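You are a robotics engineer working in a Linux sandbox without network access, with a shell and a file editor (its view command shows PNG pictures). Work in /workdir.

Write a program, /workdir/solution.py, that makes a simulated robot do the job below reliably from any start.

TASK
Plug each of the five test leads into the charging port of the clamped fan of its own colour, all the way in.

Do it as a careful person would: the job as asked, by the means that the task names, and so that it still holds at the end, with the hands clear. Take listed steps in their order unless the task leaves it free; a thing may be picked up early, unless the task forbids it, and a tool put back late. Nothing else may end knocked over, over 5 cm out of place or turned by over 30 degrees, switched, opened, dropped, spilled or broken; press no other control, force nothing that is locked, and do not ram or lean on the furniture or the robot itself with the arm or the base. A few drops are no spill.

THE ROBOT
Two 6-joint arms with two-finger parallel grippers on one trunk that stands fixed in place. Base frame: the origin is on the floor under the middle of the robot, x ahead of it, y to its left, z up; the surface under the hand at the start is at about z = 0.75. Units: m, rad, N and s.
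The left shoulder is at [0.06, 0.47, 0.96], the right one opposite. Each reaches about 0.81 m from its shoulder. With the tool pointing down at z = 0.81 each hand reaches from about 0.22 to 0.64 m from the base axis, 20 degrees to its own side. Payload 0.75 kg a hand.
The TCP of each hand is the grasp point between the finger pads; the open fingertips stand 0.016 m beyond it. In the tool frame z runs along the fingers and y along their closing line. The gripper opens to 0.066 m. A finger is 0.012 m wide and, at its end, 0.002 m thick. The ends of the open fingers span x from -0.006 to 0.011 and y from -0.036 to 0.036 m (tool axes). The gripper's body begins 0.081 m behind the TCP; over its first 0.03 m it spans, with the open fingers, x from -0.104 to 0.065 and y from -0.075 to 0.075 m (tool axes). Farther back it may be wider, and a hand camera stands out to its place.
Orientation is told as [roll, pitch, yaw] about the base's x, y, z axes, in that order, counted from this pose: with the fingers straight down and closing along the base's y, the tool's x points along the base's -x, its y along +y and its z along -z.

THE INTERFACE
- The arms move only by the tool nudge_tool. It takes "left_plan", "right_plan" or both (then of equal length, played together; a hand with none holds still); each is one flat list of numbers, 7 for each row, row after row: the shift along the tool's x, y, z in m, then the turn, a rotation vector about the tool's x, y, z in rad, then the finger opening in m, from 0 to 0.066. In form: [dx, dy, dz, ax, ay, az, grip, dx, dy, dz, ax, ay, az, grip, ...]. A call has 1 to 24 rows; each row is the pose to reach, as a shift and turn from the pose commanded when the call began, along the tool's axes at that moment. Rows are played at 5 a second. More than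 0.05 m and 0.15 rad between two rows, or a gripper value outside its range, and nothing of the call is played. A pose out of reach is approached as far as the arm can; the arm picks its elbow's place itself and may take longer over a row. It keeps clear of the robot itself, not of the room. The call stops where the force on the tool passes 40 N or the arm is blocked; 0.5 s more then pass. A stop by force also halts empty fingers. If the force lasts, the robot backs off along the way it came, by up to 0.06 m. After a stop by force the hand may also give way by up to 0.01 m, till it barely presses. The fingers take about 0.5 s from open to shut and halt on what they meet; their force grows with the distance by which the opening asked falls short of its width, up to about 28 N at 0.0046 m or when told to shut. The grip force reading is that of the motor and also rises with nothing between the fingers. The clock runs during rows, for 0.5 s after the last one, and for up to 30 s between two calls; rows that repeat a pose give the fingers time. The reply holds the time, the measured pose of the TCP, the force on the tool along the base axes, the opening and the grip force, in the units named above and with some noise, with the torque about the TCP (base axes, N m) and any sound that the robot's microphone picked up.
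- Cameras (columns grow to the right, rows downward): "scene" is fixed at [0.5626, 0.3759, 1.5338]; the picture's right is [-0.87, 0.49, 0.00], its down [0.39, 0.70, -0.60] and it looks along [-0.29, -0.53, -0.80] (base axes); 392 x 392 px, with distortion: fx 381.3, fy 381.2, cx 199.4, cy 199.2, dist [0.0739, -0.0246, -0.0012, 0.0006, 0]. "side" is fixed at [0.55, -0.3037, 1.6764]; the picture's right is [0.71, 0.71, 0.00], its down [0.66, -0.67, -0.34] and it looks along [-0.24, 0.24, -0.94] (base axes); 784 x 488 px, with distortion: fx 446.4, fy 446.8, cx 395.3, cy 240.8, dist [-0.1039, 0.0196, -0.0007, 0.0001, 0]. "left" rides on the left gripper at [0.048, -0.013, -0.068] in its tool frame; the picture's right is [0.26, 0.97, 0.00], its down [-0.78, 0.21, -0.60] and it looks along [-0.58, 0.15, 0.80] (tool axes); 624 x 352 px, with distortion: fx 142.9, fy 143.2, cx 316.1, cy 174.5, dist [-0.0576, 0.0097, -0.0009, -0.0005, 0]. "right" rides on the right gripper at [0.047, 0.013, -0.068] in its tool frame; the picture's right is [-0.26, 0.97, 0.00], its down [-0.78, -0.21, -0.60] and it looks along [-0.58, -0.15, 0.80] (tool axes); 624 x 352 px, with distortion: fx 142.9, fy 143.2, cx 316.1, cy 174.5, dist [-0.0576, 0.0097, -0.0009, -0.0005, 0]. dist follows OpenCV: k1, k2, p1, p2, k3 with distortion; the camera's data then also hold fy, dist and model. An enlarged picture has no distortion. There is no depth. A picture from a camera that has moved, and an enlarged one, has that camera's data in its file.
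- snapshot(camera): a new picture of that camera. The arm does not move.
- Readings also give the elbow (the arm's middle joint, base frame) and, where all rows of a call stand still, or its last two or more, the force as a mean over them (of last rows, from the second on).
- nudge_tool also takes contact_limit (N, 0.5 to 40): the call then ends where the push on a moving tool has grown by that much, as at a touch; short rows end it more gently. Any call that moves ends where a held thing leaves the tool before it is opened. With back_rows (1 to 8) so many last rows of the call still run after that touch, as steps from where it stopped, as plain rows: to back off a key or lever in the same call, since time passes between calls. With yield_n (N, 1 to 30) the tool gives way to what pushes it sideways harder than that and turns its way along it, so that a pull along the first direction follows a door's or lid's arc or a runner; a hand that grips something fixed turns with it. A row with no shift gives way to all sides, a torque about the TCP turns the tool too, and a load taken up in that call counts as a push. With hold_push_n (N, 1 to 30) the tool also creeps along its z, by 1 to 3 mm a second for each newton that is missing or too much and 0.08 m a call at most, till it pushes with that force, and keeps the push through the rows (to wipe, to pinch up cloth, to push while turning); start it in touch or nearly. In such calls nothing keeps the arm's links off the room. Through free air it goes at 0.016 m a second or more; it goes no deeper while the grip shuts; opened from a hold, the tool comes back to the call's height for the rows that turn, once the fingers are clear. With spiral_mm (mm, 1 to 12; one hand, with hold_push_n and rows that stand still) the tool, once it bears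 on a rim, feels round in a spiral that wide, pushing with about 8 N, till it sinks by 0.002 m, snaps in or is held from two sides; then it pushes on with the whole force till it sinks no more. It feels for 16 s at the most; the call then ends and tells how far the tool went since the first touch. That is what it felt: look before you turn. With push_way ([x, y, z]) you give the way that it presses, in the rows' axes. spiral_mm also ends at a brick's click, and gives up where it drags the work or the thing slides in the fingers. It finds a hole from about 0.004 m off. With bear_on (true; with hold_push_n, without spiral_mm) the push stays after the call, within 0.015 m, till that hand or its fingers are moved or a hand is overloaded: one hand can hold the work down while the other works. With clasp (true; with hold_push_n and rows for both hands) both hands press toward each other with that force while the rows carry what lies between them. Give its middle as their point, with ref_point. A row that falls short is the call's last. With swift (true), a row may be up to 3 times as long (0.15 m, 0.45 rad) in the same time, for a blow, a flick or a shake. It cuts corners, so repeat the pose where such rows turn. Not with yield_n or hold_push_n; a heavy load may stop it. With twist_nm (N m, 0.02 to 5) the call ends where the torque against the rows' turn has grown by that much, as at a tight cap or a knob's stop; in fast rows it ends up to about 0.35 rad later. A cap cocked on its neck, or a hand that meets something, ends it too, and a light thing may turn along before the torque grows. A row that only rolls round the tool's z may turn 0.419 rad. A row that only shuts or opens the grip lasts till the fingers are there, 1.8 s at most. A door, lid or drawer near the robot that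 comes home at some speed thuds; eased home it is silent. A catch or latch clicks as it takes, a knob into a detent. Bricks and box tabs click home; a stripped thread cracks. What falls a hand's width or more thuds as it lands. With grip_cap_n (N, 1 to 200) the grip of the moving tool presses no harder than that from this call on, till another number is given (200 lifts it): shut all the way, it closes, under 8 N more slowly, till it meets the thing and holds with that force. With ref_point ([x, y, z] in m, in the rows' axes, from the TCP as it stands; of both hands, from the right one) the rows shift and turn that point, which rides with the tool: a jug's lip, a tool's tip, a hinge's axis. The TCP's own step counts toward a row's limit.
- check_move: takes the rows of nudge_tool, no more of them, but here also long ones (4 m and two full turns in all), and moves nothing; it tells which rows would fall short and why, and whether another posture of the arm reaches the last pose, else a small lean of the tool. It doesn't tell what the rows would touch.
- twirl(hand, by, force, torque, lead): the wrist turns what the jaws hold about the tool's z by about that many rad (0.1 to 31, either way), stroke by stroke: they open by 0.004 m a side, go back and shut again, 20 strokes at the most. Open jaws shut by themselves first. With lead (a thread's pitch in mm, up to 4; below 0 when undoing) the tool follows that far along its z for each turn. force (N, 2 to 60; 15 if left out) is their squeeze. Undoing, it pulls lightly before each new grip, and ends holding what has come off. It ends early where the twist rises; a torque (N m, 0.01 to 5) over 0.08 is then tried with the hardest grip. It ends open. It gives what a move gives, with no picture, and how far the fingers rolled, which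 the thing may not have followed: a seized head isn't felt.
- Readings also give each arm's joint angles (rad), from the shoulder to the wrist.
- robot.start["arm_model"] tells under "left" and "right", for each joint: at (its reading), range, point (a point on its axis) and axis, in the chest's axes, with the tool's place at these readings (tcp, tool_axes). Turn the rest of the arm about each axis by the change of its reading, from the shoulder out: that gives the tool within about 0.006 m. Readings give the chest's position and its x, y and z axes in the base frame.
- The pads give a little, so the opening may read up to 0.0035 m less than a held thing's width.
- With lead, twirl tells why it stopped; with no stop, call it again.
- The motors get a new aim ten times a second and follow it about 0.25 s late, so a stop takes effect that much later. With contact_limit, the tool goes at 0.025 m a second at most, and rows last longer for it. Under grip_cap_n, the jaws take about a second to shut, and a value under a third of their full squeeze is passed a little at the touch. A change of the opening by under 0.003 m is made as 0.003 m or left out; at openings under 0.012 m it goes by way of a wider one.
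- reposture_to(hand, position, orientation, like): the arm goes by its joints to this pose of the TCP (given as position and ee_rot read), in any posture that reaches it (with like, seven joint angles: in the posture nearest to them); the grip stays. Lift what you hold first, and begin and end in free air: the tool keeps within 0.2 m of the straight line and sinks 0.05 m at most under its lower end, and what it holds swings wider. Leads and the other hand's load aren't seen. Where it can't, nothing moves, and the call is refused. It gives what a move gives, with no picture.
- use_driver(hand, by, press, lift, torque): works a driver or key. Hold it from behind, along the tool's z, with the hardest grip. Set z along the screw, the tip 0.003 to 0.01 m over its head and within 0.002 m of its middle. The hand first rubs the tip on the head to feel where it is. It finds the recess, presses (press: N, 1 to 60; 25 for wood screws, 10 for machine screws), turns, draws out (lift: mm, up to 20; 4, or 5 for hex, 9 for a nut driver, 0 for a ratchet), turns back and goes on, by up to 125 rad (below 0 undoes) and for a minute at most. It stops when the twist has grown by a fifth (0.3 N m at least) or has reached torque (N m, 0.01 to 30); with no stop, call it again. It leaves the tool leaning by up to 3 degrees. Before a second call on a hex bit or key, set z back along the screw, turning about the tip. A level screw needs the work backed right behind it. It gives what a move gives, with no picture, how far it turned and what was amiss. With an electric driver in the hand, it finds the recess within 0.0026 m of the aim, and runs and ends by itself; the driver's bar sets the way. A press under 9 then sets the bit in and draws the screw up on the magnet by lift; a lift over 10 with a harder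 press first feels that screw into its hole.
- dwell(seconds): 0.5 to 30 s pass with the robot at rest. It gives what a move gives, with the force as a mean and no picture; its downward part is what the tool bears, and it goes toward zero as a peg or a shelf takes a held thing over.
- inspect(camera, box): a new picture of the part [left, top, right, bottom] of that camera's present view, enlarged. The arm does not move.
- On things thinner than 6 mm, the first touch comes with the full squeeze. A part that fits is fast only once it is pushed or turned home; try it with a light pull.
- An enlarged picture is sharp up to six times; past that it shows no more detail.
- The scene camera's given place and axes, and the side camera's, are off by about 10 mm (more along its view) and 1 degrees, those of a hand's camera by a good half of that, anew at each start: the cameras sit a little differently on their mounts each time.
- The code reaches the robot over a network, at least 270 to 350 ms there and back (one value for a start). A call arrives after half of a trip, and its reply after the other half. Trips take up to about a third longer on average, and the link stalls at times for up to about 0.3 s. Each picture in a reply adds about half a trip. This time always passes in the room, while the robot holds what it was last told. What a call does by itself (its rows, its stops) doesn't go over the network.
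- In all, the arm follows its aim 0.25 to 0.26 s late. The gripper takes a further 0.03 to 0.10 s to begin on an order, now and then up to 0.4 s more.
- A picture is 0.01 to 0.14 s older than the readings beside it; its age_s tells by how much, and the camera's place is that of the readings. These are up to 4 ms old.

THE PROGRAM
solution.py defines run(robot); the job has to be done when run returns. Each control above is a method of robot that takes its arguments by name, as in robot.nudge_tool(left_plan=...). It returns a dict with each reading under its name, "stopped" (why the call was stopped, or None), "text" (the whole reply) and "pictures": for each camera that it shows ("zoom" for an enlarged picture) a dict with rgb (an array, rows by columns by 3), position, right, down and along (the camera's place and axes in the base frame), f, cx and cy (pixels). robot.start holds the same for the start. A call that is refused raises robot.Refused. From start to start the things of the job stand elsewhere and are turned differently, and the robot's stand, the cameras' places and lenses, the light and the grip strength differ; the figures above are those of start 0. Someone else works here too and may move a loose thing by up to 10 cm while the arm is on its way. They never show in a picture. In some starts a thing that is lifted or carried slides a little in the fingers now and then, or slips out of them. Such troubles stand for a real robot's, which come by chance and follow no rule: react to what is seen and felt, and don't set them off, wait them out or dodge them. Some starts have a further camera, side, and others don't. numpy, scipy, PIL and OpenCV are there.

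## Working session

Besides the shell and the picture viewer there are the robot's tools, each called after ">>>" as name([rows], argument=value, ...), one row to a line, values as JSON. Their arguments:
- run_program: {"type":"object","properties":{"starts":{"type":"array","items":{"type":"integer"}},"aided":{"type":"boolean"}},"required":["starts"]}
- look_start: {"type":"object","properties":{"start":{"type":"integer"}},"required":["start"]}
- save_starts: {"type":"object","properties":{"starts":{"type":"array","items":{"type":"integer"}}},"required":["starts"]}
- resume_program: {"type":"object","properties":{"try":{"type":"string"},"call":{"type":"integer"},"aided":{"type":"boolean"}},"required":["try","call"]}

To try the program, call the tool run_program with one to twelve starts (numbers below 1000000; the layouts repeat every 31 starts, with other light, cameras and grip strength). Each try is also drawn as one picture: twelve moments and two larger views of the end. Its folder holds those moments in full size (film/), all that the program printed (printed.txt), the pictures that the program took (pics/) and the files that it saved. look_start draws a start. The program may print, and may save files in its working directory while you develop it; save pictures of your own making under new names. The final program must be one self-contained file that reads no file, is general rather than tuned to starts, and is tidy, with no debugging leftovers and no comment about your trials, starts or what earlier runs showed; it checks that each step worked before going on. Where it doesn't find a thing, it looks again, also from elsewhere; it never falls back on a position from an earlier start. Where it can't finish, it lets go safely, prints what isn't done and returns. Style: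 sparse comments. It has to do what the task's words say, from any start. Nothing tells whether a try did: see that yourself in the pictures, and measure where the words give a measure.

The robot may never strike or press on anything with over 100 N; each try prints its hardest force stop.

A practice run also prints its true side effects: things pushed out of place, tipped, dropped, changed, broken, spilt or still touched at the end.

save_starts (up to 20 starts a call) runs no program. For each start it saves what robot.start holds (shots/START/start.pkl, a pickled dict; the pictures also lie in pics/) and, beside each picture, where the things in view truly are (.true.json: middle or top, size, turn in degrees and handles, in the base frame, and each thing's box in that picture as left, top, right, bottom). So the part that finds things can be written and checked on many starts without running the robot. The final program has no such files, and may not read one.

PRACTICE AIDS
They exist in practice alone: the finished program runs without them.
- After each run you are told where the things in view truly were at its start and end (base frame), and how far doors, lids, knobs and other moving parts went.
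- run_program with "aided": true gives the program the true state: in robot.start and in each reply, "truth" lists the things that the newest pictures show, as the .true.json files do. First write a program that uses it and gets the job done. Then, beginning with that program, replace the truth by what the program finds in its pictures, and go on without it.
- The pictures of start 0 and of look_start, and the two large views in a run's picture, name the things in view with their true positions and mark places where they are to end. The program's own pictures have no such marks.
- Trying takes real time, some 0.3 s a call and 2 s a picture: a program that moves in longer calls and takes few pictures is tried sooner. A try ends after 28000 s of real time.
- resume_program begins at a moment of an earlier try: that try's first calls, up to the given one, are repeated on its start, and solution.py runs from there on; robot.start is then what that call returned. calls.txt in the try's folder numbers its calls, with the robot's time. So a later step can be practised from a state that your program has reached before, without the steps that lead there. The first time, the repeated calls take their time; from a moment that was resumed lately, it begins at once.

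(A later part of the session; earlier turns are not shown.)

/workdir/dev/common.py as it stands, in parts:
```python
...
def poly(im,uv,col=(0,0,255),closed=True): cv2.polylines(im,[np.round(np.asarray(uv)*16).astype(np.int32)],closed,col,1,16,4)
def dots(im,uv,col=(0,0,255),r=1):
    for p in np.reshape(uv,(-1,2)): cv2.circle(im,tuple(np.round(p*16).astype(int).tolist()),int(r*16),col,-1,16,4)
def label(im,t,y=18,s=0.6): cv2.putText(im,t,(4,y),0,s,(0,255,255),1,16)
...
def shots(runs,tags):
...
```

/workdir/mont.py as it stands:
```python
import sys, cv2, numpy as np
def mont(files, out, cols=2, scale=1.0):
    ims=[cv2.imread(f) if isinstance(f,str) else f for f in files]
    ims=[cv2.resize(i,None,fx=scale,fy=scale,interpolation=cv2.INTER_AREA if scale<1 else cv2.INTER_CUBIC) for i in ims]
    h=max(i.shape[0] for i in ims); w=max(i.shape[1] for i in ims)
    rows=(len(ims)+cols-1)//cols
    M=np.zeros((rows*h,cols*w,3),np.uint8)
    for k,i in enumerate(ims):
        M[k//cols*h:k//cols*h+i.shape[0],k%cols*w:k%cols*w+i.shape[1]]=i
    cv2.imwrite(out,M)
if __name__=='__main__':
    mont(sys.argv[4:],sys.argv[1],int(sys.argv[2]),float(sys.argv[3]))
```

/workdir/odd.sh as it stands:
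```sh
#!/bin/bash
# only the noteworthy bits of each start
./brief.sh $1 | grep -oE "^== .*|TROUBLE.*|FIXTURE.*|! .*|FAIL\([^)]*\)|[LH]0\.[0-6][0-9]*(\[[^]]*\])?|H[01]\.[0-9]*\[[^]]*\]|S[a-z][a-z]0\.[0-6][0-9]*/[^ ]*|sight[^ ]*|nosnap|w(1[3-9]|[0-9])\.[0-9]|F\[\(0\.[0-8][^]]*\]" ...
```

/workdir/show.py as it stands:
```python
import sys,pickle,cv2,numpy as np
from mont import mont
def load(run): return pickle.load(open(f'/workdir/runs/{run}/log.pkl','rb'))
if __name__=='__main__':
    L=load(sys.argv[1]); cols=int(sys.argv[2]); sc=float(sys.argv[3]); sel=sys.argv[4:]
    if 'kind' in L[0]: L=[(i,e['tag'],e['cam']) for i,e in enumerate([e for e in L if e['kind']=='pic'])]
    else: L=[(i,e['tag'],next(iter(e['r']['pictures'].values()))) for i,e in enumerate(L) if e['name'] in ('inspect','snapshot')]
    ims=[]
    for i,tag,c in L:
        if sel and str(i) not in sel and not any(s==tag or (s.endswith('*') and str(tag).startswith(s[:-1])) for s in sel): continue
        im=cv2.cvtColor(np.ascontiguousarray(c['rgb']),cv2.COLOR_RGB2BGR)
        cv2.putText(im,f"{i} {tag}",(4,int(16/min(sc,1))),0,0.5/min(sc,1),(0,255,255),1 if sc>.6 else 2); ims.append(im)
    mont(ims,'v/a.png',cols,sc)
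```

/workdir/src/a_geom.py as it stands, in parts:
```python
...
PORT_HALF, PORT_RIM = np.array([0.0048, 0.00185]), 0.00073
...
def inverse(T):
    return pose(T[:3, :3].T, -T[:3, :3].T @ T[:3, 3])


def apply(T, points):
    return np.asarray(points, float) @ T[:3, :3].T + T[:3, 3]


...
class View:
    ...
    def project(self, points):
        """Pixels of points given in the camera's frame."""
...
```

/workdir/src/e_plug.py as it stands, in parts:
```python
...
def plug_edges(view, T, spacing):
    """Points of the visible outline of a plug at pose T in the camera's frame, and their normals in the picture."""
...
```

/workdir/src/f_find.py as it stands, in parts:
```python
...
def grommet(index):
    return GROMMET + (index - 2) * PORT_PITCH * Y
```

```bash
cd /workdir; ./odd.sh 037 | cut -c1-600; grep -vE '^\[[0-9]+\] +([0-9]+\.[0-9] |pull)' runs/037_start17/full.txt | cut -c1-130 | sed -n '/TAKE black/,$p' | head -70
```

```text
037_start12 FIXTURE MISSED None  FIXTURE MISSED None left 8/8 F[(0.94)] right 7/7  
037_start13 FAIL(0.8,-0.3,-0.7) H0.69 
037_start14 
037_start15 H0.67 
037_start16 FAIL(-0.2,-1.5,0.6) FAIL(-0.3,-1.0,0.3) 
037_start17 H0.55 FAIL(0.5,1.9,-0.3) FAIL(0.9,0.8,-0.7) FAIL(3.5,0.7,0.7) FAIL(3.5,1.1,0.8) FAIL(-2.0,3.2,-1.4) Sbl0.31/-5.9 Sbl0.26/-5.3 TROUBLE black the plug did not stay in  FAIL(3.5,0.6,0.4) FAIL(3.3,1.0,0.6) FAIL(1.4,1.9,0.5) Sbl0.25/-5.1 Sbl0.25/-4.9 TROUBLE black the plug did not stay in  FAIL(2.9,0.7,-0.1) FAIL(1.5,1.0,-0.1) FAIL(3.4,0.7,0.3) FAIL(1.3,4.4,0.1) H0.69 FAIL(1.0,2.2,0.5) H0.65 FAIL(3.8,0.4,-0.4) FAIL(3.0,0.7,-0.8) Sbl0.33/-5.1 Sbl0.28/-5.2 TROUBLE black the plug did not stay in  FAIL(2.8,0.8,-0.1) FAIL(3.8,0.3,0.1) FAIL(3.2,0.6,-0.1) FAIL(1.0,3.4,-0.4) Sbl0.35/-5.5 Sbl0.3
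037_start18 
037_start19 
[182] TAKE black left pitch 0.35 to [ 6.5 80.   0. ]
[185] sight True [-0.2 -0.1]
[188] lying 0.97 [-57.1 151.4  -0.9] [ 0.01 -0.01  0.03]
[195] pick [-0.1 -0.   1.4] 0.0113
[197] held 0.88 [  0.5   0.2   1.4 -14.2 -32.1   7.4] 0.0113
[199] held 0.89 [ 0.1  0.  -0.   1.3 -2.1 -0.2] 0.0113
[212] push False [ 0.5  1.9 -0.3]  sighted
[217] held 0.82 [-0.1 -0.2 -0.4  6.  20.3 -8.1] 0.0113
[232] push False [ 0.9  0.8 -0.7]  sighted
[237] held 0.86 [-0.1 -0.1 -0.4  2.1 18.  -2.5] 0.0113
[252] push False [3.5 0.7 0.7]  sighted
[260] push False [3.5 1.1 0.8]  sighted
[269] push False [-2.   3.2 -1.4]  sighted
[274] seated black 0.31 0.08 [ -5.9   0.2   0.3   3.7 -22.7   1. ]
[276] seated black 0.26 0.07 [-5.3  1.  -0.4  3.4 22.  17.1]
[276] TROUBLE black the plug did not stay in
[279]   seen black 0.99 [-33. 102.] 0.39
[279] plan 0.3 black pink yellow
[279] TAKE black left pitch 0.35 to [ 6.5 80.   0. ]
[282] sight True [-0.6  0.5]
[284] lying 0.85 [-34.6 102.8   0.3] [-0.18  0.03  0.26]
[291] pick [-0.4  0.4  2.6] 0.0113
[293] held 0.81 [ 0.7  0.1  0.9 21.1 -9.1 -3.1] 0.0113
[295] held 0.88 [-0.1  0.1  0.1  9.5  2.2  4.7] 0.0113
[311] push False [3.5 0.6 0.4]  sighted
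[319] push False [3.3 1.  0.6]  sighted
[327] push False [1.4 1.9 0.5]  sighted
[332] seated black 0.25 0.06 [-5.1  0.9 -0.5  4.6 25.  14.4]
[334] seated black 0.25 0.06 [-4.9  1.1 -0.5  0.9 28.1  3.8]
[334] TROUBLE black the plug did not stay in
[337]   seen black 1.0 [-25.5  96. ] 0.39
[337] plan 0.3 black pink yellow
[337] TAKE black left pitch 0.45 to [ 6.5 80.   0. ]
[340] sight True [-0.   0.4]
[342] lying 0.85 [-27.2  97.5   1.7] [-0.16  0.01  0.29]
[351] pick [-0.7 -0.8  1.4] 0.0113
[353] held 0.81 [ 0.2  0.   0.2  1.9  3.3 -3.4] 0.0113
[355] held 0.86 [ 0.1  0.1 -0.   3.6 -1.2  2.8] 0.0113
[371] push False [ 2.9  0.7 -0.1]  sighted
[376] held 0.87 [-0.1 -0.1 -0.3 -2.4 17.9 -2.3] 0.0113
[391] push False [ 1.5  1.  -0.1]  sighted
[396] held 0.83 [ 0.  -0.  -0.4 -4.8 13.8 -2.3] 0.0113
[412] push False [3.4 0.7 0.3]  sighted
[419] push False [1.3 4.4 0.1]  sighted
[424] held 0.69 [-0.2 -0.  -1.  -1.1 46.8 -0.4] 0.0113
[438] push False [1.  2.2 0.5]  sighted
[443] held 0.65 [-0.1 -0.1 -0.7 -6.3 31.4 -4.4] 0.0113
[460] push False [ 3.8  0.4 -0.4]  sighted
[467] push False [ 3.   0.7 -0.8]  sighted
[472] seated black 0.33 0.06 [ -5.1   0.6   0.3  13.5 -17.1  34.1]
[474] seated black 0.28 0.06 [-5.2  1.3 -0.2  0.6 12.6 15.2]
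[474] TROUBLE black the plug did not stay in
[477]   seen black 0.97 [-39.   85.5] 0.0
[477] plan 0.3 black pink yellow
[477] TAKE black left pitch 0.35 to [ 6.5 80.   0. ]
[480] sight True [-0.1  0.3]
[482] lying 0.86 [-37.5  84.6  -0.5] [ 0.    0.03 -0.06]
[494] pick [ 0.7 -0.   2.2] 0.0113
[496] held 0.89 [ 0.4  0.1  0.3 -4.5  6.2  1.8] 0.0113
[498] held 0.83 [-0.   0.   0.   0.9  1.9  0.7] 0.0113
[513] push False [ 2.8  0.8 -0.1]  sighted
[518] held 0.8 [-0.2 -0.2 -0.4 -2.5 21.1 -9.8] 0.0113
[533] push False [3.8 0.3 0.1]  sighted
[540] push False [ 3.2  0.6 -0.1]  sighted
[546] push False [ 1.   3.4 -0.4]  sighted
[551] seated black 0.35 0.04 [ -5.5  -0.1   0.3  11.9 -22.1  20.6]
[553] seated black 0.35 0.05 [-5.   1.3 -0.3  1.7 21.8 11.9]
[553] TROUBLE black the plug did not stay in
[556]   seen black 0.98 [-27.   88.5] 0.2
[556] plan 0.3 black pink yellow
```

```bash
cd /workdir; head -8 runs/037_start17/full.txt | cut -c1-200; awk -F'[][]' '$2>=199 && $2<=270' runs/037_start17/full.txt | cut -c1-130; cat dev/t_push.py
```

```text
[7] fingers [np.float64(0.98)] [ 0.9 -1.4  4.7  0.   2.1  4.5]
[29] left blue white yellow black pink 8 8 [  0.1   3.9  -3.6 -21.  -99.3 -37.3] [425.3   3.1 816.6   1.1]
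[38] fingers [np.float64(1.0)] [ -2.3   1.8 -10.   -1.    5.6   0.4]
[59] right blue white yellow black pink 8 8 [-1.6 -5.8 10.4 43.3 26.6 79.2] [389.8   5.9 816.5  14. ]
[62] anchors [3 0 1 2 4] [1.43 1.43 1.4  1.19 0.63]
[62]   seen black 1.0 [-57.  151.5] 0.0
[62]   seen blue 0.99 [-72. -75.] -0.2
[62]   seen pink 1.0 [-30.   91.5] 0.0
[199] held 0.89 [ 0.1  0.  -0.   1.3 -2.1 -0.2] 0.0113
[200]   0.0 [-14.9  -2.2   0.3] [-0. -2. -2. -0.  0. -8.]
[201]   0.0 [-10.2  -1.4  -0.1] [-0. -3.  0. -4. -2. -4.]
[202]   0.0 [-6.5  0.3 -0.7] [-0. -4. -0. -3. -2.  0.]
[203]   0.0 [-3.8 -0.7 -0.3] [-1. -4.  0. -1. -2. -1.]
[204]   0.0 [-1.9  0.5 -0.4] [-0. -3. -2. -4.  1.  0.]
[205]   0.0 [-0.2 -0.5 -0.4] [-0. -4. -0. -6. -1.  2.]
[206]   2.5 [-0.1  0.2 -0.5] [-0. -4. -5.] [-12.  -6.  -1. -14.  -6.   3.] 
[207]   5.0 [ 0.9 -0.2 -0.8] [-1. -8. -6.] [-25.  -9.  -1. -21.  -8.   2.] 
[208]   7.5 [ 1.8  0.1 -0.8] [-5. -7. -6.] [-37. -11.  -0. -28. -10.   3.] 
[209]  10.0 [ 1.8 -0.3 -0.8] [-10.  -1.  -7.] [-49. -12.  -4. -37. -10.   4.] 
[210]  12.5 [ 1.9 -0.6 -0.9] [-10.  -3.  -6.] [-61. -13.  -7. -45. -10.   3.] 
[211]  15.0 [ 2.  -1.  -0.8] [-13.  -3.  -8.] [-73. -15.  -8. -54. -10.   6.] 
[212] push False [ 0.5  1.9 -0.3]  sighted
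[213]   0.0 [10.1  0.5 -0.3] [  3. -10.  10.  -8.  -3.   4.]
[214]   0.0 [ 7.1  1.  -0.8] [  2. -11.  11.  -6.  -7.   4.]
[215]   0.0 [ 2.9  0.1 -0.4] [  2. -11.  11.  -6.  -8.   6.]
[216]   0.0 [-0.4  0.6 -0.3] [  2. -11.  11.  -6.  -9.   6.]
[217] held 0.82 [-0.1 -0.2 -0.4  6.  20.3 -8.1] 0.0113
[218]   0.0 [-13.7   0.7   0.4] [  2. -11.  12.  -7. -12.   6.]
[219]   0.0 [-11.1  -1.1   0.9] [ 1. -8.  7. -7. -6.  3.]
[220]   0.0 [-7.3 -1.   0.9] [-0. -6.  4. -6. -2.  0.]
[221]   0.0 [-4.1  0.6 -0.1] [ 0. -5.  3. -7. -2.  2.]
[222]   0.0 [-1.9 -0.  -0. ] [ 0. -5.  4. -9. -3.  4.]
[223]   0.0 [-0.4 -0.2  0.4] [-1. -5.  4. -7. -5.  4.]
[224]   2.5 [ 0.9 -0.3 -0.6] [-6.  4.  1.] [-14.  -8.   5. -13.  -8.   4.] 
[225]   2.5 [ 0.9 -0.2 -0.8] [ 0. -7. -3.] [-14.  -8.   7. -14.  -8.   4.] 
[226]   5.0 [ 1.6  0.8 -0.6] [-1. -7. -5.] [-26. -10.   5. -21. -10.   6.] 
[227]   7.5 [ 1.8  0.2 -0.6] [-11.   4.   0.] [-37. -10.  -0. -27.  -9.   5.] 
[228]  10.0 [ 2.2 -0.5 -0.4] [-16.   6.  -0.] [-50. -12.  -2. -32. -12.   5.] 
[229]  12.5 [ 2.7 -0.7 -0.7] [-9. -5. -7.] [-64. -15.  -2. -38. -15.   6.] 
[230]  15.0 [ 3.6 -1.4 -0.8] [ -7. -12.  -6.] [-76. -16.  -3. -45. -12.   7.] 
[231]  17.5 [ 3.7 -1.8 -0.7] [-15.  -4.  -8.] [-90. -18.  -7. -51.  -9.   8.] 
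[232] push False [ 0.9  0.8 -0.7]  sighted
[233]   0.0 [10.5  3.9 -2.4] [  2. -11.  11.  -6.  -0.   9.]
[234]   0.0 [ 6.2  2.2 -0.2] [ 2. -9.  7. -6. -1.  6.]
[235]   0.0 [ 3.   1.7 -0.5] [ 3. -8.  4. -6. -1.  5.]
[236]   0.0 [-1.1 -0.  -0.4] [ 2. -8.  4. -6. -2.  4.]
[237] held 0.86 [-0.1 -0.1 -0.4  2.1 18.  -2.5] 0.0113
[238]   0.0 [-13.5   0.4  -0.2] [ 3. -8.  5. -9. -3.  6.]
[239]   0.0 [-11.7  -0.8   1.7] [ 0. -6.  3. -6. -4.  1.]
[240]   0.0 [-7.6 -0.8  0.7] [-2. -5.  2. -4. -4. -4.]
[241]   0.0 [-2.5  0.4  0.5] [ 0. -5.  4. -8. -5. -0.]
[242]   0.0 [-1.6  0.2 -0.4] [ 1. -6.  5. -7. -6.  1.]
[243]   0.0 [-0.3 -0.4 -0.6] [ 0. -6.  5. -7. -6.  2.]
[244]   2.5 [-0.2 -0.1 -0.6] [-5.  4. -5.] [-13.  -8.   4. -16.  -9.   4.] 
[245]   5.0 [ 1.5 -0.1 -0.9] [-1. -6. -5.] [-23. -10.   3. -24.  -9.   6.] 
[246]   5.0 [ 1.6 -0.1 -0.8] [-8.  4. -3.] [-22. -10.   1. -26.  -7.   6.] 
[247]   7.5 [ 1.6  0.  -0.9] [-10.   3.  -2.] [-33. -12.  -1. -34.  -9.   7.] 
[248]  10.0 [ 2.4 -0.6 -1. ] [-6. -7. -6.] [-45. -14.  -5. -37.  -6.   7.] 
[249]  12.5 [ 2.5 -1.1 -0.7] [-15.   3.  -6.] [-60. -15. -10. -39.  -4.   6.] 
[250]  15.0 [ 2.7 -1.5  0.6] [-17.   2.  -6.] [-75. -16. -11. -43.  -7.   4.] 
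[251]  17.5 [ 4.  -1.9  0.2] [ -9. -11.  -6.] [-89. -18. -11. -47.  -7.   6.] 
[252] push False [3.5 0.7 0.7]  sighted
[253]   2.5 [3.2 0.3 0.8] [-4.  3. -0.] [-10. -12.   5.  -8.  -0.   7.] 
[254]   5.0 [3.2 0.3 0.9] [-4. -3. -1.] [-19. -12.   3. -18.  -4.   8.] 
[255]   7.5 [3.3 0.1 0.9] [-7.  1.  1.] [-30. -13.   2. -27.  -9.   7.] 
[256]  10.0 [ 3.9 -0.7  0.6] [-5. -9.  0.] [-43. -14.   2. -34. -11.   7.] 
[257]  12.5 [ 3.9 -1.1  0.6] [-7. -7. -2.] [-57. -15.   2. -39. -12.   6.] 
[258]  15.0 [ 3.9 -1.5  0.4] [ -7. -10.  -4.] [-72. -15.   2. -42. -12.   6.] 
[259]  17.5 [ 4.2 -1.9  0.4] [-11. -12.  -5.] [-87. -16.   1. -46. -10.   2.] 
[260] push False [3.5 1.1 0.8]  sighted
[261]   2.5 [3.4 0.7 0.9] [-4.  3.  1.] [-9. -9. 15. -4.  1.  5.] 
[262]   5.0 [3.  0.6 1. ] [-4.  2.  1.] [-19.  -8.  10. -13.   0.   7.] 
[263]   7.5 [3.1 0.2 0.9] [-10.   4.   2.] [-29.  -8.   6. -23.  -1.   9.] 
[264]  10.0 [ 3.2 -0.4  0.9] [-11.   3.   1.] [-40.  -9.   4. -29.  -3.   6.] 
[265]  12.5 [ 3.5 -0.7  0.6] [-7. -7. -1.] [-54. -10.   4. -34.  -4.   5.] 
[266]  15.0 [ 3.4 -1.1  0.6] [ -8. -10.  -2.] [-69. -10.   3. -39.  -5.   8.] 
[267]  17.5 [ 3.9 -1.2  0.7] [-10. -10.  -3.] [-83. -10.   3. -44.  -4.   6.] 
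[268]  20.0 [ 4.2 -1.8  0.8] [-12. -10.  -1.] [-98. -11.   3. -48.  -3.   6.] 
[269] push False [-2.   3.2 -1.4]  sighted
import re,sys,glob,numpy as np
def traces(pre):
  for d in sorted(g for p in pre for g in glob.glob(f'/workdir/runs/{p}_*')):
    T=[];who=''
    for l in open(d+'/full.txt'):
        n,t=l.rstrip().split('] ',1); w=t.split(); v=[float(x) for x in re.findall(r'-?\d+\.?\d*',t)]
        if w[0]=='TAKE': who=w[1][:3]+' '+w[2][0]
        if w[0]=='held': T=[]
        elif re.match(r'\d+\.\d$',w[0]): T.append(v[:4]+[int(n[1:])])
        elif w[0]=='push': yield d[-10:].lstrip('/'),who,w[1]=='True','snap' in t,np.array(T)
if __name__=='__main__':
  for run,who,ok,snap,T in traces(sys.argv[1:]):
    k=np.argmax(T[:,0]>0) if T[:,0].max()>0 else len(T)
    s=' '.join(f'{T[T[:,0]==p][-1,1]:.1f}' for p in np.unique(T[:,0]))
    j=np.argmax(T[:,1]>-1.0); lat=lambda r:f'({r[2]:.1f},{r[3]:.1f})'
    ten=T[T[:,0]<=7.5][-1]
    print(run[1:3]+run[-1],who,'S' if snap else 'o' if ok else 'F',len(T),lat(T[j]),lat(T[k-1]),lat(ten),'|',s)
```

```bash
cd /workdir; python3 show.py 037_start17 2 0.8 185 199 217 237 274 276
```

```text
(no output)
```

View /workdir/v/a.png

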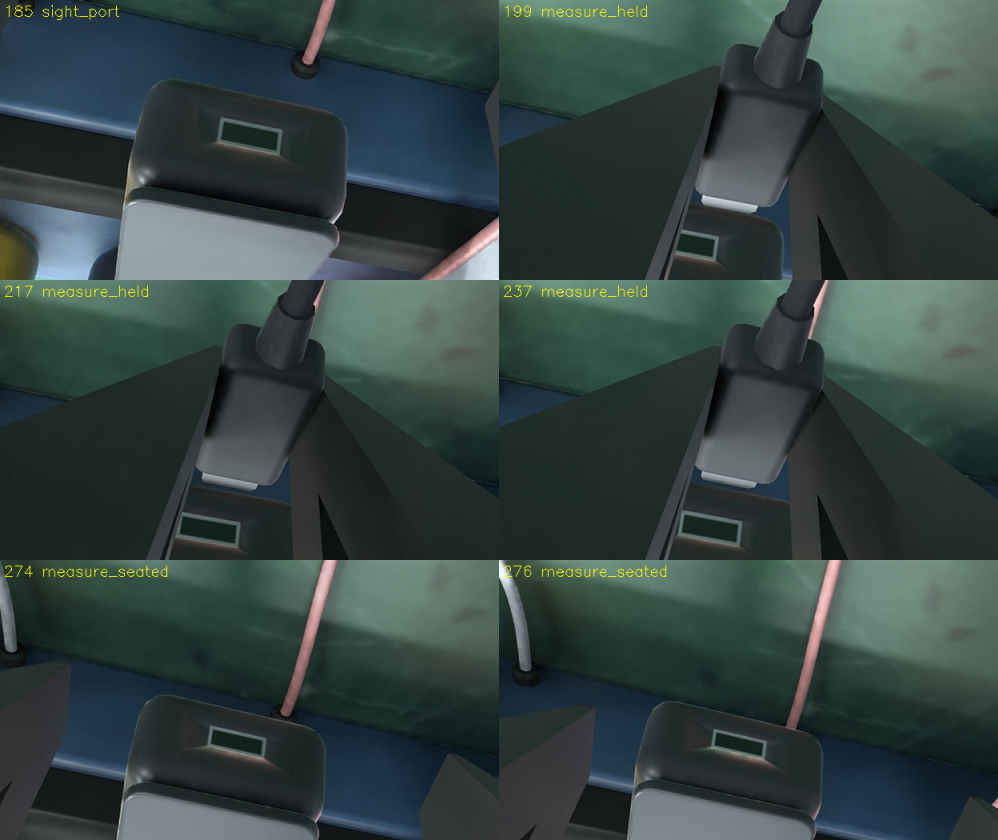

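```bash
cd /workdir; python3 -m dev.t_push 037 | awk '{ if ($1 ~ /7$/) {n++; if (n<22) print} else print }' | cut -c1-130; grep -h -E '^\[[0-9]+\] (left|right) ' runs/037_*/full.txt runs/035_*/full.txt | cut -c1-140 | sed 's/blue white yellow black pink//'
```

```text
7_2 blu r S 16 (0.7,-0.4) (0.7,-0.4) (0.4,-0.4) | -0.3 1.1 1.1 1.4 2.1 2.4 3.1 3.6 6.9
7_2 whi r S 15 (0.9,0.0) (0.9,0.0) (-0.1,-0.2) | -0.2 0.3 1.5 2.1 2.3 3.0 3.9 4.3 7.7
7_2 bla l S 15 (-1.1,-0.1) (-0.3,0.0) (-0.2,0.1) | -0.7 0.8 1.7 2.1 3.1 3.4 7.2
7_2 pin l S 14 (-1.2,0.6) (-0.7,0.4) (-0.1,0.6) | -1.1 0.2 0.4 1.1 2.7 3.1 6.8
7_2 yel r S 15 (0.3,-0.6) (0.3,-0.6) (0.1,-0.8) | 0.1 -0.2 0.8 3.1 2.8 3.6 4.4 5.3 8.3
7_3 blu r F 11 (-1.3,-0.5) (0.6,-0.4) (-1.6,-0.4) | 0.0 -0.3 0.2 1.4
7_3 blu r S 15 (0.7,-0.2) (0.7,-0.2) (-0.8,0.0) | -0.6 -0.0 0.7 2.1 3.5 3.5 3.6 7.6
7_3 whi r S 12 (0.7,0.2) (0.7,0.2) (-0.3,-0.1) | -0.4 0.2 0.8 1.6 1.8 2.7 7.0
7_3 bla l S 15 (-0.3,0.3) (-0.3,0.3) (0.4,-0.6) | 0.4 1.3 1.4 2.0 2.1 2.9 4.3 4.5 8.0
7_3 pin l S 14 (-0.6,0.3) (-0.6,0.3) (-0.3,0.3) | -0.4 0.3 0.6 1.5 1.9 3.1 3.6 7.1
7_3 yel r S 13 (-0.2,0.2) (0.9,0.0) (-0.2,0.3) | -1.2 -0.5 1.9 2.2 2.6 7.1
7_4 blu r S 13 (0.6,0.2) (0.6,0.2) (-0.8,0.1) | -0.3 0.4 1.2 2.1 3.3 3.6 7.6
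7_4 whi r S 15 (0.7,0.1) (0.7,0.1) (-0.2,0.2) | -0.7 0.8 1.3 1.6 2.1 2.2 4.0 7.8
7_4 bla l S 15 (0.5,-0.1) (0.5,-0.1) (0.0,-0.5) | -0.7 0.0 1.6 2.1 2.5 3.4 4.6 7.8
7_4 pin l S 16 (-0.5,-0.3) (-0.5,-0.3) (0.4,-0.4) | -0.5 -0.1 1.5 1.9 2.1 3.5 4.3 4.5 7.6
7_4 yel r S 16 (1.3,-0.6) (-0.2,-0.6) (-0.1,-0.6) | 0.1 1.2 2.0 2.6 2.6 2.8 4.9 8.5
7_5 blu r S 14 (0.0,-0.2) (0.0,-0.2) (-0.1,-0.2) | -0.7 -0.3 1.7 1.9 2.3 3.2 3.9 7.4
7_5 whi r S 16 (-0.4,0.0) (-0.4,0.0) (1.0,-0.1) | -0.1 0.6 1.4 1.7 2.2 3.6 3.8 4.2 4.4 7.7
7_5 bla l S 14 (0.0,-0.6) (0.0,-0.6) (0.6,-0.6) | 0.1 1.5 2.1 2.6 2.9 4.4 8.3
7_5 pin l S 14 (0.0,0.3) (0.0,0.3) (0.3,0.2) | -0.3 0.6 1.1 2.0 2.1 3.7 4.2 7.8
7_5 yel r S 15 (0.1,-0.2) (0.1,-0.2) (-0.3,-0.5) | -0.5 1.2 1.8 2.2 2.7 3.0 3.6 4.3 8.0
7_6 blu r S 14 (-0.1,-0.4) (-0.1,-0.4) (-0.9,-0.4) | -0.3 -0.3 0.3 2.3 2.6 3.4 4.2 7.7
7_6 whi r S 14 (0.6,-0.0) (0.6,-0.0) (-0.5,-0.2) | -0.1 0.1 0.2 2.0 2.9 3.6 4.4 7.5
7_6 bla l S 17 (0.1,-0.5) (0.1,-0.5) (-0.2,-0.5) | -0.1 0.7 1.9 2.1 2.6 3.4 3.7 4.5 4.6 4.7 8.0
7_6 pin l S 11 (-1.7,0.7) (-1.5,0.6) (-1.5,0.6) | -0.2
7_6 pin l S 11 (-1.3,0.3) (-1.0,0.3) (-1.0,0.3) | -0.3
7_6 pin l S 16 (-1.8,0.3) (-0.8,0.4) (-0.9,0.4) | -0.4 0.1 0.5 0.9 2.9 3.2 6.1
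7_6 yel r S 14 (0.5,-0.3) (0.5,-0.3) (-0.1,-0.4) | -0.3 0.5 1.3 1.6 2.4 3.5 4.0 7.2
7_7 blu r S 14 (0.5,0.0) (0.8,-0.1) (-0.5,-0.2) | -1.0 1.1 1.1 1.9 2.9 3.3 4.1 7.3
7_7 whi r S 15 (0.3,0.2) (0.3,0.2) (-0.5,0.1) | -0.8 0.1 1.3 2.1 3.3 3.9 4.3 7.7
7_7 bla l F 12 (-0.5,-0.4) (-0.5,-0.4) (0.1,-0.8) | -0.2 -0.1 0.9 1.8 1.8 1.9 2.0
7_7 bla l F 14 (-0.2,0.4) (-0.2,0.4) (0.2,-0.6) | -0.4 0.9 1.6 1.8 2.2 2.7 3.6 3.7
7_7 bla l F 14 (-0.4,-0.6) (-0.4,-0.6) (0.0,-0.9) | -0.3 -0.2 1.6 1.6 2.4 2.5 2.7 4.0
7_7 bla l F 21 (-0.4,-0.6) (-0.4,-0.6) (0.1,0.9) | -0.3 3.2 3.2 3.3 3.9 3.9 3.9 4.2
7_7 bla l F 29 (-0.4,-0.6) (-0.4,-0.6) (0.2,0.9) | -0.3 3.4 3.0 3.1 3.2 3.5 3.4 3.9 4.2
7_7 bla l F 15 (0.2,-0.4) (0.2,-0.4) (-0.1,-0.7) | -0.2 0.9 1.2 1.6 1.9 2.0 4.1 4.2
7_7 bla l F 22 (0.2,-0.4) (0.2,-0.4) (-0.6,0.4) | -0.2 3.5 3.5 3.5 4.0 4.0 4.0 4.1
7_7 bla l F 29 (0.2,-0.4) (0.2,-0.4) (-0.2,0.6) | -0.2 3.3 3.3 3.3 3.3 3.4 3.7 3.9
7_7 bla l F 15 (-0.4,0.1) (0.8,0.1) (-0.6,-0.6) | -0.4 0.8 1.7 2.1 2.2 2.8 3.2 3.7
7_7 bla l F 14 (-1.0,-0.3) (0.3,-0.6) (-0.4,-0.4) | -0.2 0.5 1.8 2.1 2.3 2.8 3.1
7_7 bla l F 15 (-0.9,0.6) (-0.8,0.2) (-1.1,0.3) | 0.7 1.0 1.9 2.8 3.1 4.1 4.3 4.1
7_7 bla l F 21 (-0.9,0.6) (-0.8,0.2) (-0.6,0.0) | 0.7 3.3 3.4 3.3 3.5 3.5 3.4 4.1
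7_7 bla l F 13 (-0.3,-0.2) (-0.3,-0.2) (-0.0,0.5) | -0.0 0.9 1.4 1.7 2.0 2.2 2.2 2.2
7_7 bla l F 16 (-0.4,1.0) (0.7,-0.5) (-0.8,-0.7) | -0.2 0.4 1.9 2.5 2.6 3.9 4.0 4.1
7_7 bla l F 22 (-0.4,1.0) (0.7,-0.5) (-0.8,-0.6) | -0.2 3.6 3.4 3.4 3.4 3.6 3.7 4.1
7_7 bla l F 14 (-0.6,-0.3) (-0.6,-0.3) (-1.0,-0.3) | -0.4 1.2 1.7 1.9 2.4 2.7 2.8 3.1
7_7 bla l F 14 (-1.0,-0.0) (-0.2,-0.2) (-0.5,-0.0) | -0.1 0.9 1.8 1.9 2.7 3.1 3.9
7_7 bla l F 20 (-1.0,-0.0) (-0.2,-0.2) (-0.7,0.0) | -0.1 3.4 3.5 3.6 3.7 3.7 3.6
7_7 bla l F 25 (-1.0,-0.0) (-0.2,-0.2) (0.6,-0.4) | -0.1 1.4 1.3 1.2 1.5 1.6 3.6
7_8 blu r S 16 (0.6,0.4) (0.6,0.4) (0.1,-0.1) | 0.1 1.5 2.4 2.6 2.8 5.4 5.7 8.7
7_8 whi r S 16 (0.6,-0.2) (0.6,-0.2) (0.1,-0.0) | -0.7 0.8 1.7 2.3 2.6 4.0 5.2 8.2
7_8 bla l S 14 (-0.4,0.1) (-0.4,0.1) (-0.3,-0.5) | -0.3 1.5 2.1 2.5 3.4 3.8 4.4 8.3
7_8 pin l S 15 (1.3,-0.2) (0.2,0.0) (0.6,-0.0) | -1.2 0.8 1.4 2.2 2.7 4.0 4.5 7.9
7_8 yel r S 15 (0.3,0.3) (0.3,0.3) (-0.8,0.1) | -0.4 0.4 2.0 2.6 4.5 4.7 5.2 8.5
7_9 blu r S 16 (1.1,-0.2) (0.7,-0.0) (-0.7,-0.1) | -0.1 0.6 1.3 2.1 3.0 3.3 4.0 4.4 7.7
7_9 whi r S 16 (0.8,0.4) (0.4,0.2) (-0.6,0.0) | -0.6 0.0 0.9 1.7 2.6 3.1 3.9 7.4
7_9 bla l S 15 (0.1,-0.6) (0.1,-0.6) (0.6,-0.6) | 0.2 -0.1 0.2 2.4 2.7 3.1 4.7 8.1
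7_9 pin l S 14 (-0.5,0.2) (-0.7,0.1) (-0.2,-0.1) | -1.1 -0.5 1.4 1.5 1.7 3.7 6.9
7_9 yel r S 17 (1.7,-0.0) (-0.1,-0.0) (-0.1,-0.1) | -0.6 0.4 1.8 1.9 2.8 3.5 7.2
[33] left  8 8 [-1.9 -1.9  2.7 51.8 10.8 84.3] [493.  -60.5 816.5 -14.6]
[62] right  7 7 [  0.6   1.9  -1.7  -9.5 -41.6   5.1] [511.6 -51.3 816.5   1.9]
[29] left  8 8 [ -0.5   1.1   0.2  15.6 -23.1   9.9] [455.2  46.3 816.5  -5.3]
[59] right  7 7 [-0.2  1.   2.2 17.9 57.5 21.6] [438.4  54.3 816.5   5.6]
[29] left  8 8 [ -0.6   0.3   4.9  -5.2 -17.4 -89.1] [356.9 -49.  816.5   4.2]
[60] right  8 8 [ -1.   -5.3   5.9  29.7  65.4 -42.8] [336.9 -46.6 816.5   7.9]
[28] left  7 7 [ -0.2   3.9   0.2   5.2  53.5 -36. ] [443.  -50.9 816.5   2.6]
[58] right  8 8 [ -0.1   9.9 -12.6   1.1  -8.9 -48.2] [457.9 -49.6 816.5   3.3]
[29] left  8 8 [ -2.2  -1.7  -3.4  23.2 -41.5 -19.4] [ 408.3 -104.9  816.5  -12.8]
[60] right  9 9 [-1.3 -4.3  8.2 41.  19.7  5.5] [394.6 -94.9 816.5   6.6]
[29] left  8 8 [  0.1   3.9  -3.6 -21.  -99.3 -37.3] [425.3   3.1 816.6   1.1]
[59] right  8 8 [-1.6 -5.8 10.4 43.3 26.6 79.2] [389.8   5.9 816.5  14. ]
[29] left  8 8 [ 0.3  2.3  0.1  2.5  2.9 41. ] [352.3   0.3 816.5   3.3]
[60] right  8 8 [  3.7   2.7   6.2 -72.   -0.  -20.1] [360.1  -9.1 816.5 -24.3]
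[28] left  8 8 [ -4.5  -9.2   8.   83.1 -13.5 -18.3] [394.1 -10.1 816.6 -21.7]
[58] right  7 7 [-0.7  0.6  0.1 22.1  4.1 38.4] [400.4   1.9 816.5   3.7]
[29] left  7 7 [ 0.3 -0.4 -0.3  5.1  8.1 51.8] [450.2  -0.5 816.5 -10.4]
[59] right  7 7 [  5.8   7.6  -5.7 -93.9  26.   42.5] [459.3 -13.6 816.5 -20.8]
[29] left  8 8 [  2.3   3.    1.6 -28.3 -32.7  27.3] [461.7  53.9 816.5  10.6]
[60] right  8 8 [  1.3   3.2   2.5 -11.6 -16.1  31.3] [457.2  49.  816.4  -3.7]
[28] left  7 7 [  2.3  -0.6   4.5 -38.9  -7.5  26.9] [408.6  55.6 816.5  13. ]
[58] right  8 8 [  1.4   7.4  -7.2 -27.8  -3.2  10.8] [409.4  47.  816.5  -5.7]
[29] left  8 8 [  4.1   4.3   2.1 -71.5   6.1  62.4] [361.2 -39.6 816.5  23.3]
[61] right  9 9 [  0.9   0.5  -1.3 -19.4  20.9 -50.4] [351.8 -52.2 816.6  -2.6]
[27] left  8 8 [ -3.8  -3.9  -1.8  58.7 -11.  -12.1] [397.7 -10.4 816.6 -25.2]
[58] right  8 8 [  0.2  -0.6  -0.1  -5.4 -41.4  -2.1] [412.6  -1.7 816.5   1.2]
[28] left  8 8 [  2.4   3.1  -4.6 -51.3  32.3 -50.9] [404.6   6.7 816.6   8.7]
[58] right  8 8 [  3.4   4.8   1.  -52.5  17.   32.7] [404.8  -7.  816.4 -15.9]
```

```bash
cd /workdir; cat > dev/t_bias.py <<'E'
import re,sys,glob,numpy as np
np.set_printoptions(precision=2,suppress=True,linewidth=170)
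nums=lambda s:[float(x) for x in re.findall(r'-?\d+\.?\d*',s)]
rows=[]
for d in sorted(g for p in sys.argv[1:] for g in glob.glob(f'/workdir/runs/{p}_*')):
    A={};side=None;last=None
    for l in open(d+'/full.txt'):
        n,t=l.rstrip().split('] ',1); w=t.split()
        if w[0] in('left','right'): v=nums(t); A[w[0]]=dict(off=v[2:8],fr=v[8:12],ly=[],se=[],pu=[],h=[])
        elif w[0]=='TAKE': side=w[2]; last=None
        elif w[0]=='TROUBLE' and 'injected' in t: break
        elif w[0]=='lying': v=nums(t); (v[0]>.8 and abs(v[5])<.06) and A[side]['ly'].append(v[1:7])
        elif w[0]=='pick': last='pick'
        elif w[0]=='held' and last=='pick': A[side]['h'].append(nums(t)[1:7]); last=None
        elif w[0]=='push': A[side]['pu'].append([w[1]=='True']+nums(t)[:3]); last='push'
        elif w[0]=='seated' and last=='push': v=nums(t); v[0]>.6 and A[side]['se'].append(v[2:8]); last=None
    for s,a in A.items():
        if not a['se'] or not a['ly']: continue
        ex=(a['fr'][0]-353+25)%50-25; pu=np.array(a['pu']); ok=pu[pu[:,0]>0]
        rows.append((d[-11:].lstrip('/'),s[0],np.r_[a['off'][3:],ex,np.mean(a['ly'],0)[2],np.mean(a['se'],0),np.mean(a['h'],0)[[2,3,4,5]],ok[:,1:].mean(0),(pu[:,0]==0).sum()]))
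names='j3 j4 j5 ex lyz sx sy sz sroll spitch syaw hz hroll hpitch hyaw px py pz fails'.split()
rows.sort(key=lambda r:r[2][1]); M=np.array([r[2] for r in rows])
print(' '*14,' '.join(f'{n:>6}' for n in names))
for r in rows[:8]+rows[-6:]: print(r[0],r[1],' '.join(f'{x:6.1f}' for x in r[2]))
print('mean'.ljust(14),' '.join(f'{x:6.1f}' for x in M.mean(0))); print('sd'.ljust(14),' '.join(f'{x:6.1f}' for x in M.std(0)))
C=np.corrcoef(M.T)
for k in range(3): print(('corr '+names[k]).ljust(14),' '.join(f'{x:6.2f}' for x in C[k]))
for k in range(3): print(('per100 '+names[k]).ljust(14),' '.join(f'{x:6.2f}' for x in 100*C[k]*M.std(0)/M.std(0)[k]))
print(len(M))
E
python3 -m dev.t_bias 031 032 033 034 035 036 037
```

```text
                   j3     j4     j5     ex    lyz     sx     sy     sz  sroll spitch   syaw     hz  hroll hpitch   hyaw     px     py     pz  fails
037_start17 l  -21.0  -99.3  -37.3   22.3   -0.1   -0.0    0.1   -0.4  -17.4   31.0  -59.1    0.3   -0.7  -11.1   -2.6    7.8    1.3    1.7   85.0
033_start39 r  -12.0  -42.9    6.0   11.4   -0.5    0.5   -0.5   -0.3    8.2   27.8   -0.8    0.2    2.4  -12.5   -3.2    7.8   -0.7    0.1    0.0
037_start12 r   -9.5  -41.6    5.1    8.6   -0.2    0.6   -0.7   -0.7   -2.9   38.1   -1.5    0.2    2.2   -9.7    3.8    7.5   -0.8    0.4    0.0
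037_start16 l   23.2  -41.5  -19.4    5.3   -0.6    0.4    0.6   -0.2   -3.4   20.5    4.8    0.2   -9.2  -10.2   -4.2    7.2    0.7    0.2    2.0
035_start70 r   -5.4  -41.4   -2.1    9.6   -0.3    0.3   -0.3   -0.2    8.6   14.2   -1.7    0.9   -2.8  -22.2   -7.3    7.5   -0.7    0.2    0.0
033_start67 l  -24.3  -34.5   24.3    7.8   -0.2    1.1    0.5   -0.9  -12.9   53.7   -4.3    0.8   -1.0   -5.7    1.8    8.4    0.7    1.2    0.0
035_start67 l  -28.3  -32.7   27.3    8.7   -0.3    1.1    0.7   -0.8  -10.3   50.5    1.0    0.9   -1.4    0.5   -2.3    8.4    0.6    1.2    0.0
032_start11 l  -43.5  -32.4  -21.9    9.5   -0.6    0.9    0.7   -0.8   -1.8   42.6    1.7    0.5    0.2   16.0   -3.0    8.0    0.5    0.7    1.0
033_start63 r   -1.5   38.8  -21.5   -7.4   -0.2    0.3   -0.1   -0.2   -0.3   17.4   -2.0    0.5    1.0   -9.9   -4.3    7.4   -0.0    0.0    0.0
032_start62 r   -7.3   42.4  -18.7   -6.9   -0.2    0.3   -0.1   -0.4   -3.4   24.9   -2.4    0.5    3.5  -15.2    2.5    7.5    0.0   -0.2    0.0
033_start62 r   -7.5   43.1  -17.5   -7.2   -0.4    0.6   -0.1   -0.4   -5.1   22.4   -1.5    0.7    3.5  -16.4    3.5    7.8   -0.1   -0.4    0.0
037_start15 l    5.2   53.5  -36.0  -10.0   -0.6    0.7    0.0   -0.1   -7.9   14.1    0.7    1.0   -1.4  -15.3   16.2    7.8    0.1   -0.3    0.0
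037_start13 r   17.9   57.5   21.6  -14.6   -0.3    0.2   -0.1   -0.2   10.1   21.1   -1.2    0.1    2.5  -15.1   -3.0    7.0    0.1   -0.1    1.0
037_start14 r   29.7   65.4  -42.8  -16.1   -0.1    0.5   -0.0   -0.1   -0.1   10.1   -2.9    0.4    2.8  -16.8   -2.3    7.5    0.0   -0.2    0.0
mean            -13.4    2.0    6.0    1.4   -0.3    0.5    0.0   -0.2   -1.6   18.9   -0.2    0.5    0.3   -7.8   -0.8    7.5    0.0    0.2    1.7
sd               36.8   27.2   36.1    7.1    0.2    0.3    0.4    0.2    7.3   12.8    7.6    0.4    4.1   12.2    5.6    0.4    0.4    0.4   10.1
corr j3          1.00  -0.03  -0.01  -0.65  -0.33  -0.05   0.24   0.21  -0.11  -0.17   0.10   0.04  -0.06  -0.22  -0.15  -0.06   0.23  -0.10  -0.01
corr j4         -0.03   1.00  -0.03  -0.71  -0.02  -0.06  -0.22   0.28   0.27  -0.32   0.37   0.06   0.20  -0.12   0.23  -0.17  -0.26  -0.59  -0.46
corr j5         -0.01  -0.03   1.00  -0.04   0.10   0.01   0.09  -0.03  -0.11   0.02   0.16   0.06  -0.12   0.01  -0.09  -0.02  -0.00   0.07  -0.12
per100 j3      100.00  -2.41  -0.88 -12.61  -0.18  -0.04   0.23   0.12  -2.17  -5.92   2.06   0.04  -0.73  -7.15  -2.27  -0.06   0.27  -0.12  -0.32
per100 j4       -4.42 100.00  -3.42 -18.67  -0.01  -0.06  -0.30   0.22   7.43 -15.27  10.34   0.08   3.07  -5.40   4.69  -0.23  -0.43  -0.98 -16.98
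per100 j5       -0.91  -1.93 100.00  -0.87   0.05   0.00   0.09  -0.02  -2.21   0.68   3.39   0.06  -1.34   0.31  -1.34  -0.02  -0.00   0.09  -3.45
70
```

```bash
cd /workdir; cat > dev/t_ov.py <<'E'
from dev.common import *
run=sys.argv[1]; idx=[int(a) for a in sys.argv[3:]]; port=int(sys.argv[2]); ims=[]
for c in shots([run],None):
    if c['i'] not in idx: continue
    v=c['view']; k=1.5; im=cv2.resize(bgr(v,0.7),None,fx=k,fy=k,interpolation=cv2.INTER_CUBIC); P=lambda p: v.project(apply(inverse(c['camera']),p))*k+(k-1)/2
    y=(port-2)*.08; a,b=PORT_HALF
    poly(im,P([[0,y-a,-b],[0,y+a,-b],[0,y+a,b],[0,y-a,b]]))
    for s in (-1,1): poly(im,P([[0.005,y+s*.021,.011],[0.05,y+s*.021,.011]]),(0,255,255),False)
    poly(im,P([[0.0,y-.016,.011],[0.0,y+.016,.011]]),(0,255,255),False)
    for g in range(5): dots(im,P(grommet(g)),(255,0,255),2)
    if c['tag']=='measure_held':
        T=inverse(c['mount'])@c['held']; p,n=plug_edges(v,T,4); dots(im,v.project(apply(T,p))*k+(k-1)/2,(0,255,0),.7)
    label(im,f"{c['i']}"); ims.append(im)
mont(ims,'v/a.png',2,0.75)
E
python3 -m dev.t_ov 037_start17 3 185 237 274 276; grep -E '^\[[0-9]+\] (TAKE pink|push|seated pink|TROUBLE)' runs/037_start17/full.txt | sed -n '/TAKE pink left pitch 0.35 to \[  6.5/,$p' | head -30 | cut -c1-100
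```

```text
[584] TAKE pink left pitch 0.35 to [  6.5 160.    0. ]
[594] TAKE pink left pitch 0.35 to [  6.5 160.    0. ]
[622] push False [0.9 0.3 0. ]  sighted
[643] push False [2.8 0.8 0.6]  sighted
[663] push False [1.3 0.7 0.5]  sighted
[682] push False [ 2.7  0.5 -0.1]  sighted
[699] push False [0.6 2.4 0.4]  sighted
[720] push False [ 3.8 -0.4 -0.1]  sighted
[729] push False [ 3.9  0.6 -0.1]  sighted
[738] push False [2.7 0.9 0.2]  sighted
[743] seated pink 0.27 0.15 [ -6.2   0.8   0.6   0.3 -28.   -3.6]
[745] seated pink 0.27 0.14 [ -5.    0.7  -0.8  -0.8  39.1 -12.9]
[745] TROUBLE pink the plug did not stay in
[779] push True [ 7.8  0.  -0.2] heard: snap sighted
[822] push False [ 3.   0.7 -0.3]  sighted
[842] push False [ 2.7  0.9 -0.4]  sighted
[862] push False [ 1.8  1.1 -0.1]  sighted
[882] push False [3.1 0.8 0.6]  sighted
[889] push False [3.5 0.4 0.7]  sighted
[897] push False [3.1 0.5 0.9]  sighted
[904] TROUBLE black the plug did not stay in
[904] TAKE pink left pitch 0.45 to [  6.5 160.    0. ]
[909] TAKE pink left pitch 0.65 to [  6.5 160.    0. ]
[946] push False [4.8 0.3 0.9]  sighted
[957] push True [8.9 1.7 2.6] heard: snap sighted
[962] seated pink 0.9 1.0 [  -1.4   -0.6   -0.2   -8.9   -3.3 -214. ]
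[987] push False [ 1.1  0.8 -0.2]  sighted
[1005] push False [1.3 0.9 0.1]  sighted
[1021] push False [ 0.6  1.2 -0.2]  sighted
[1038] push False [ 1.3  0.8 -0.2]  sighted
```

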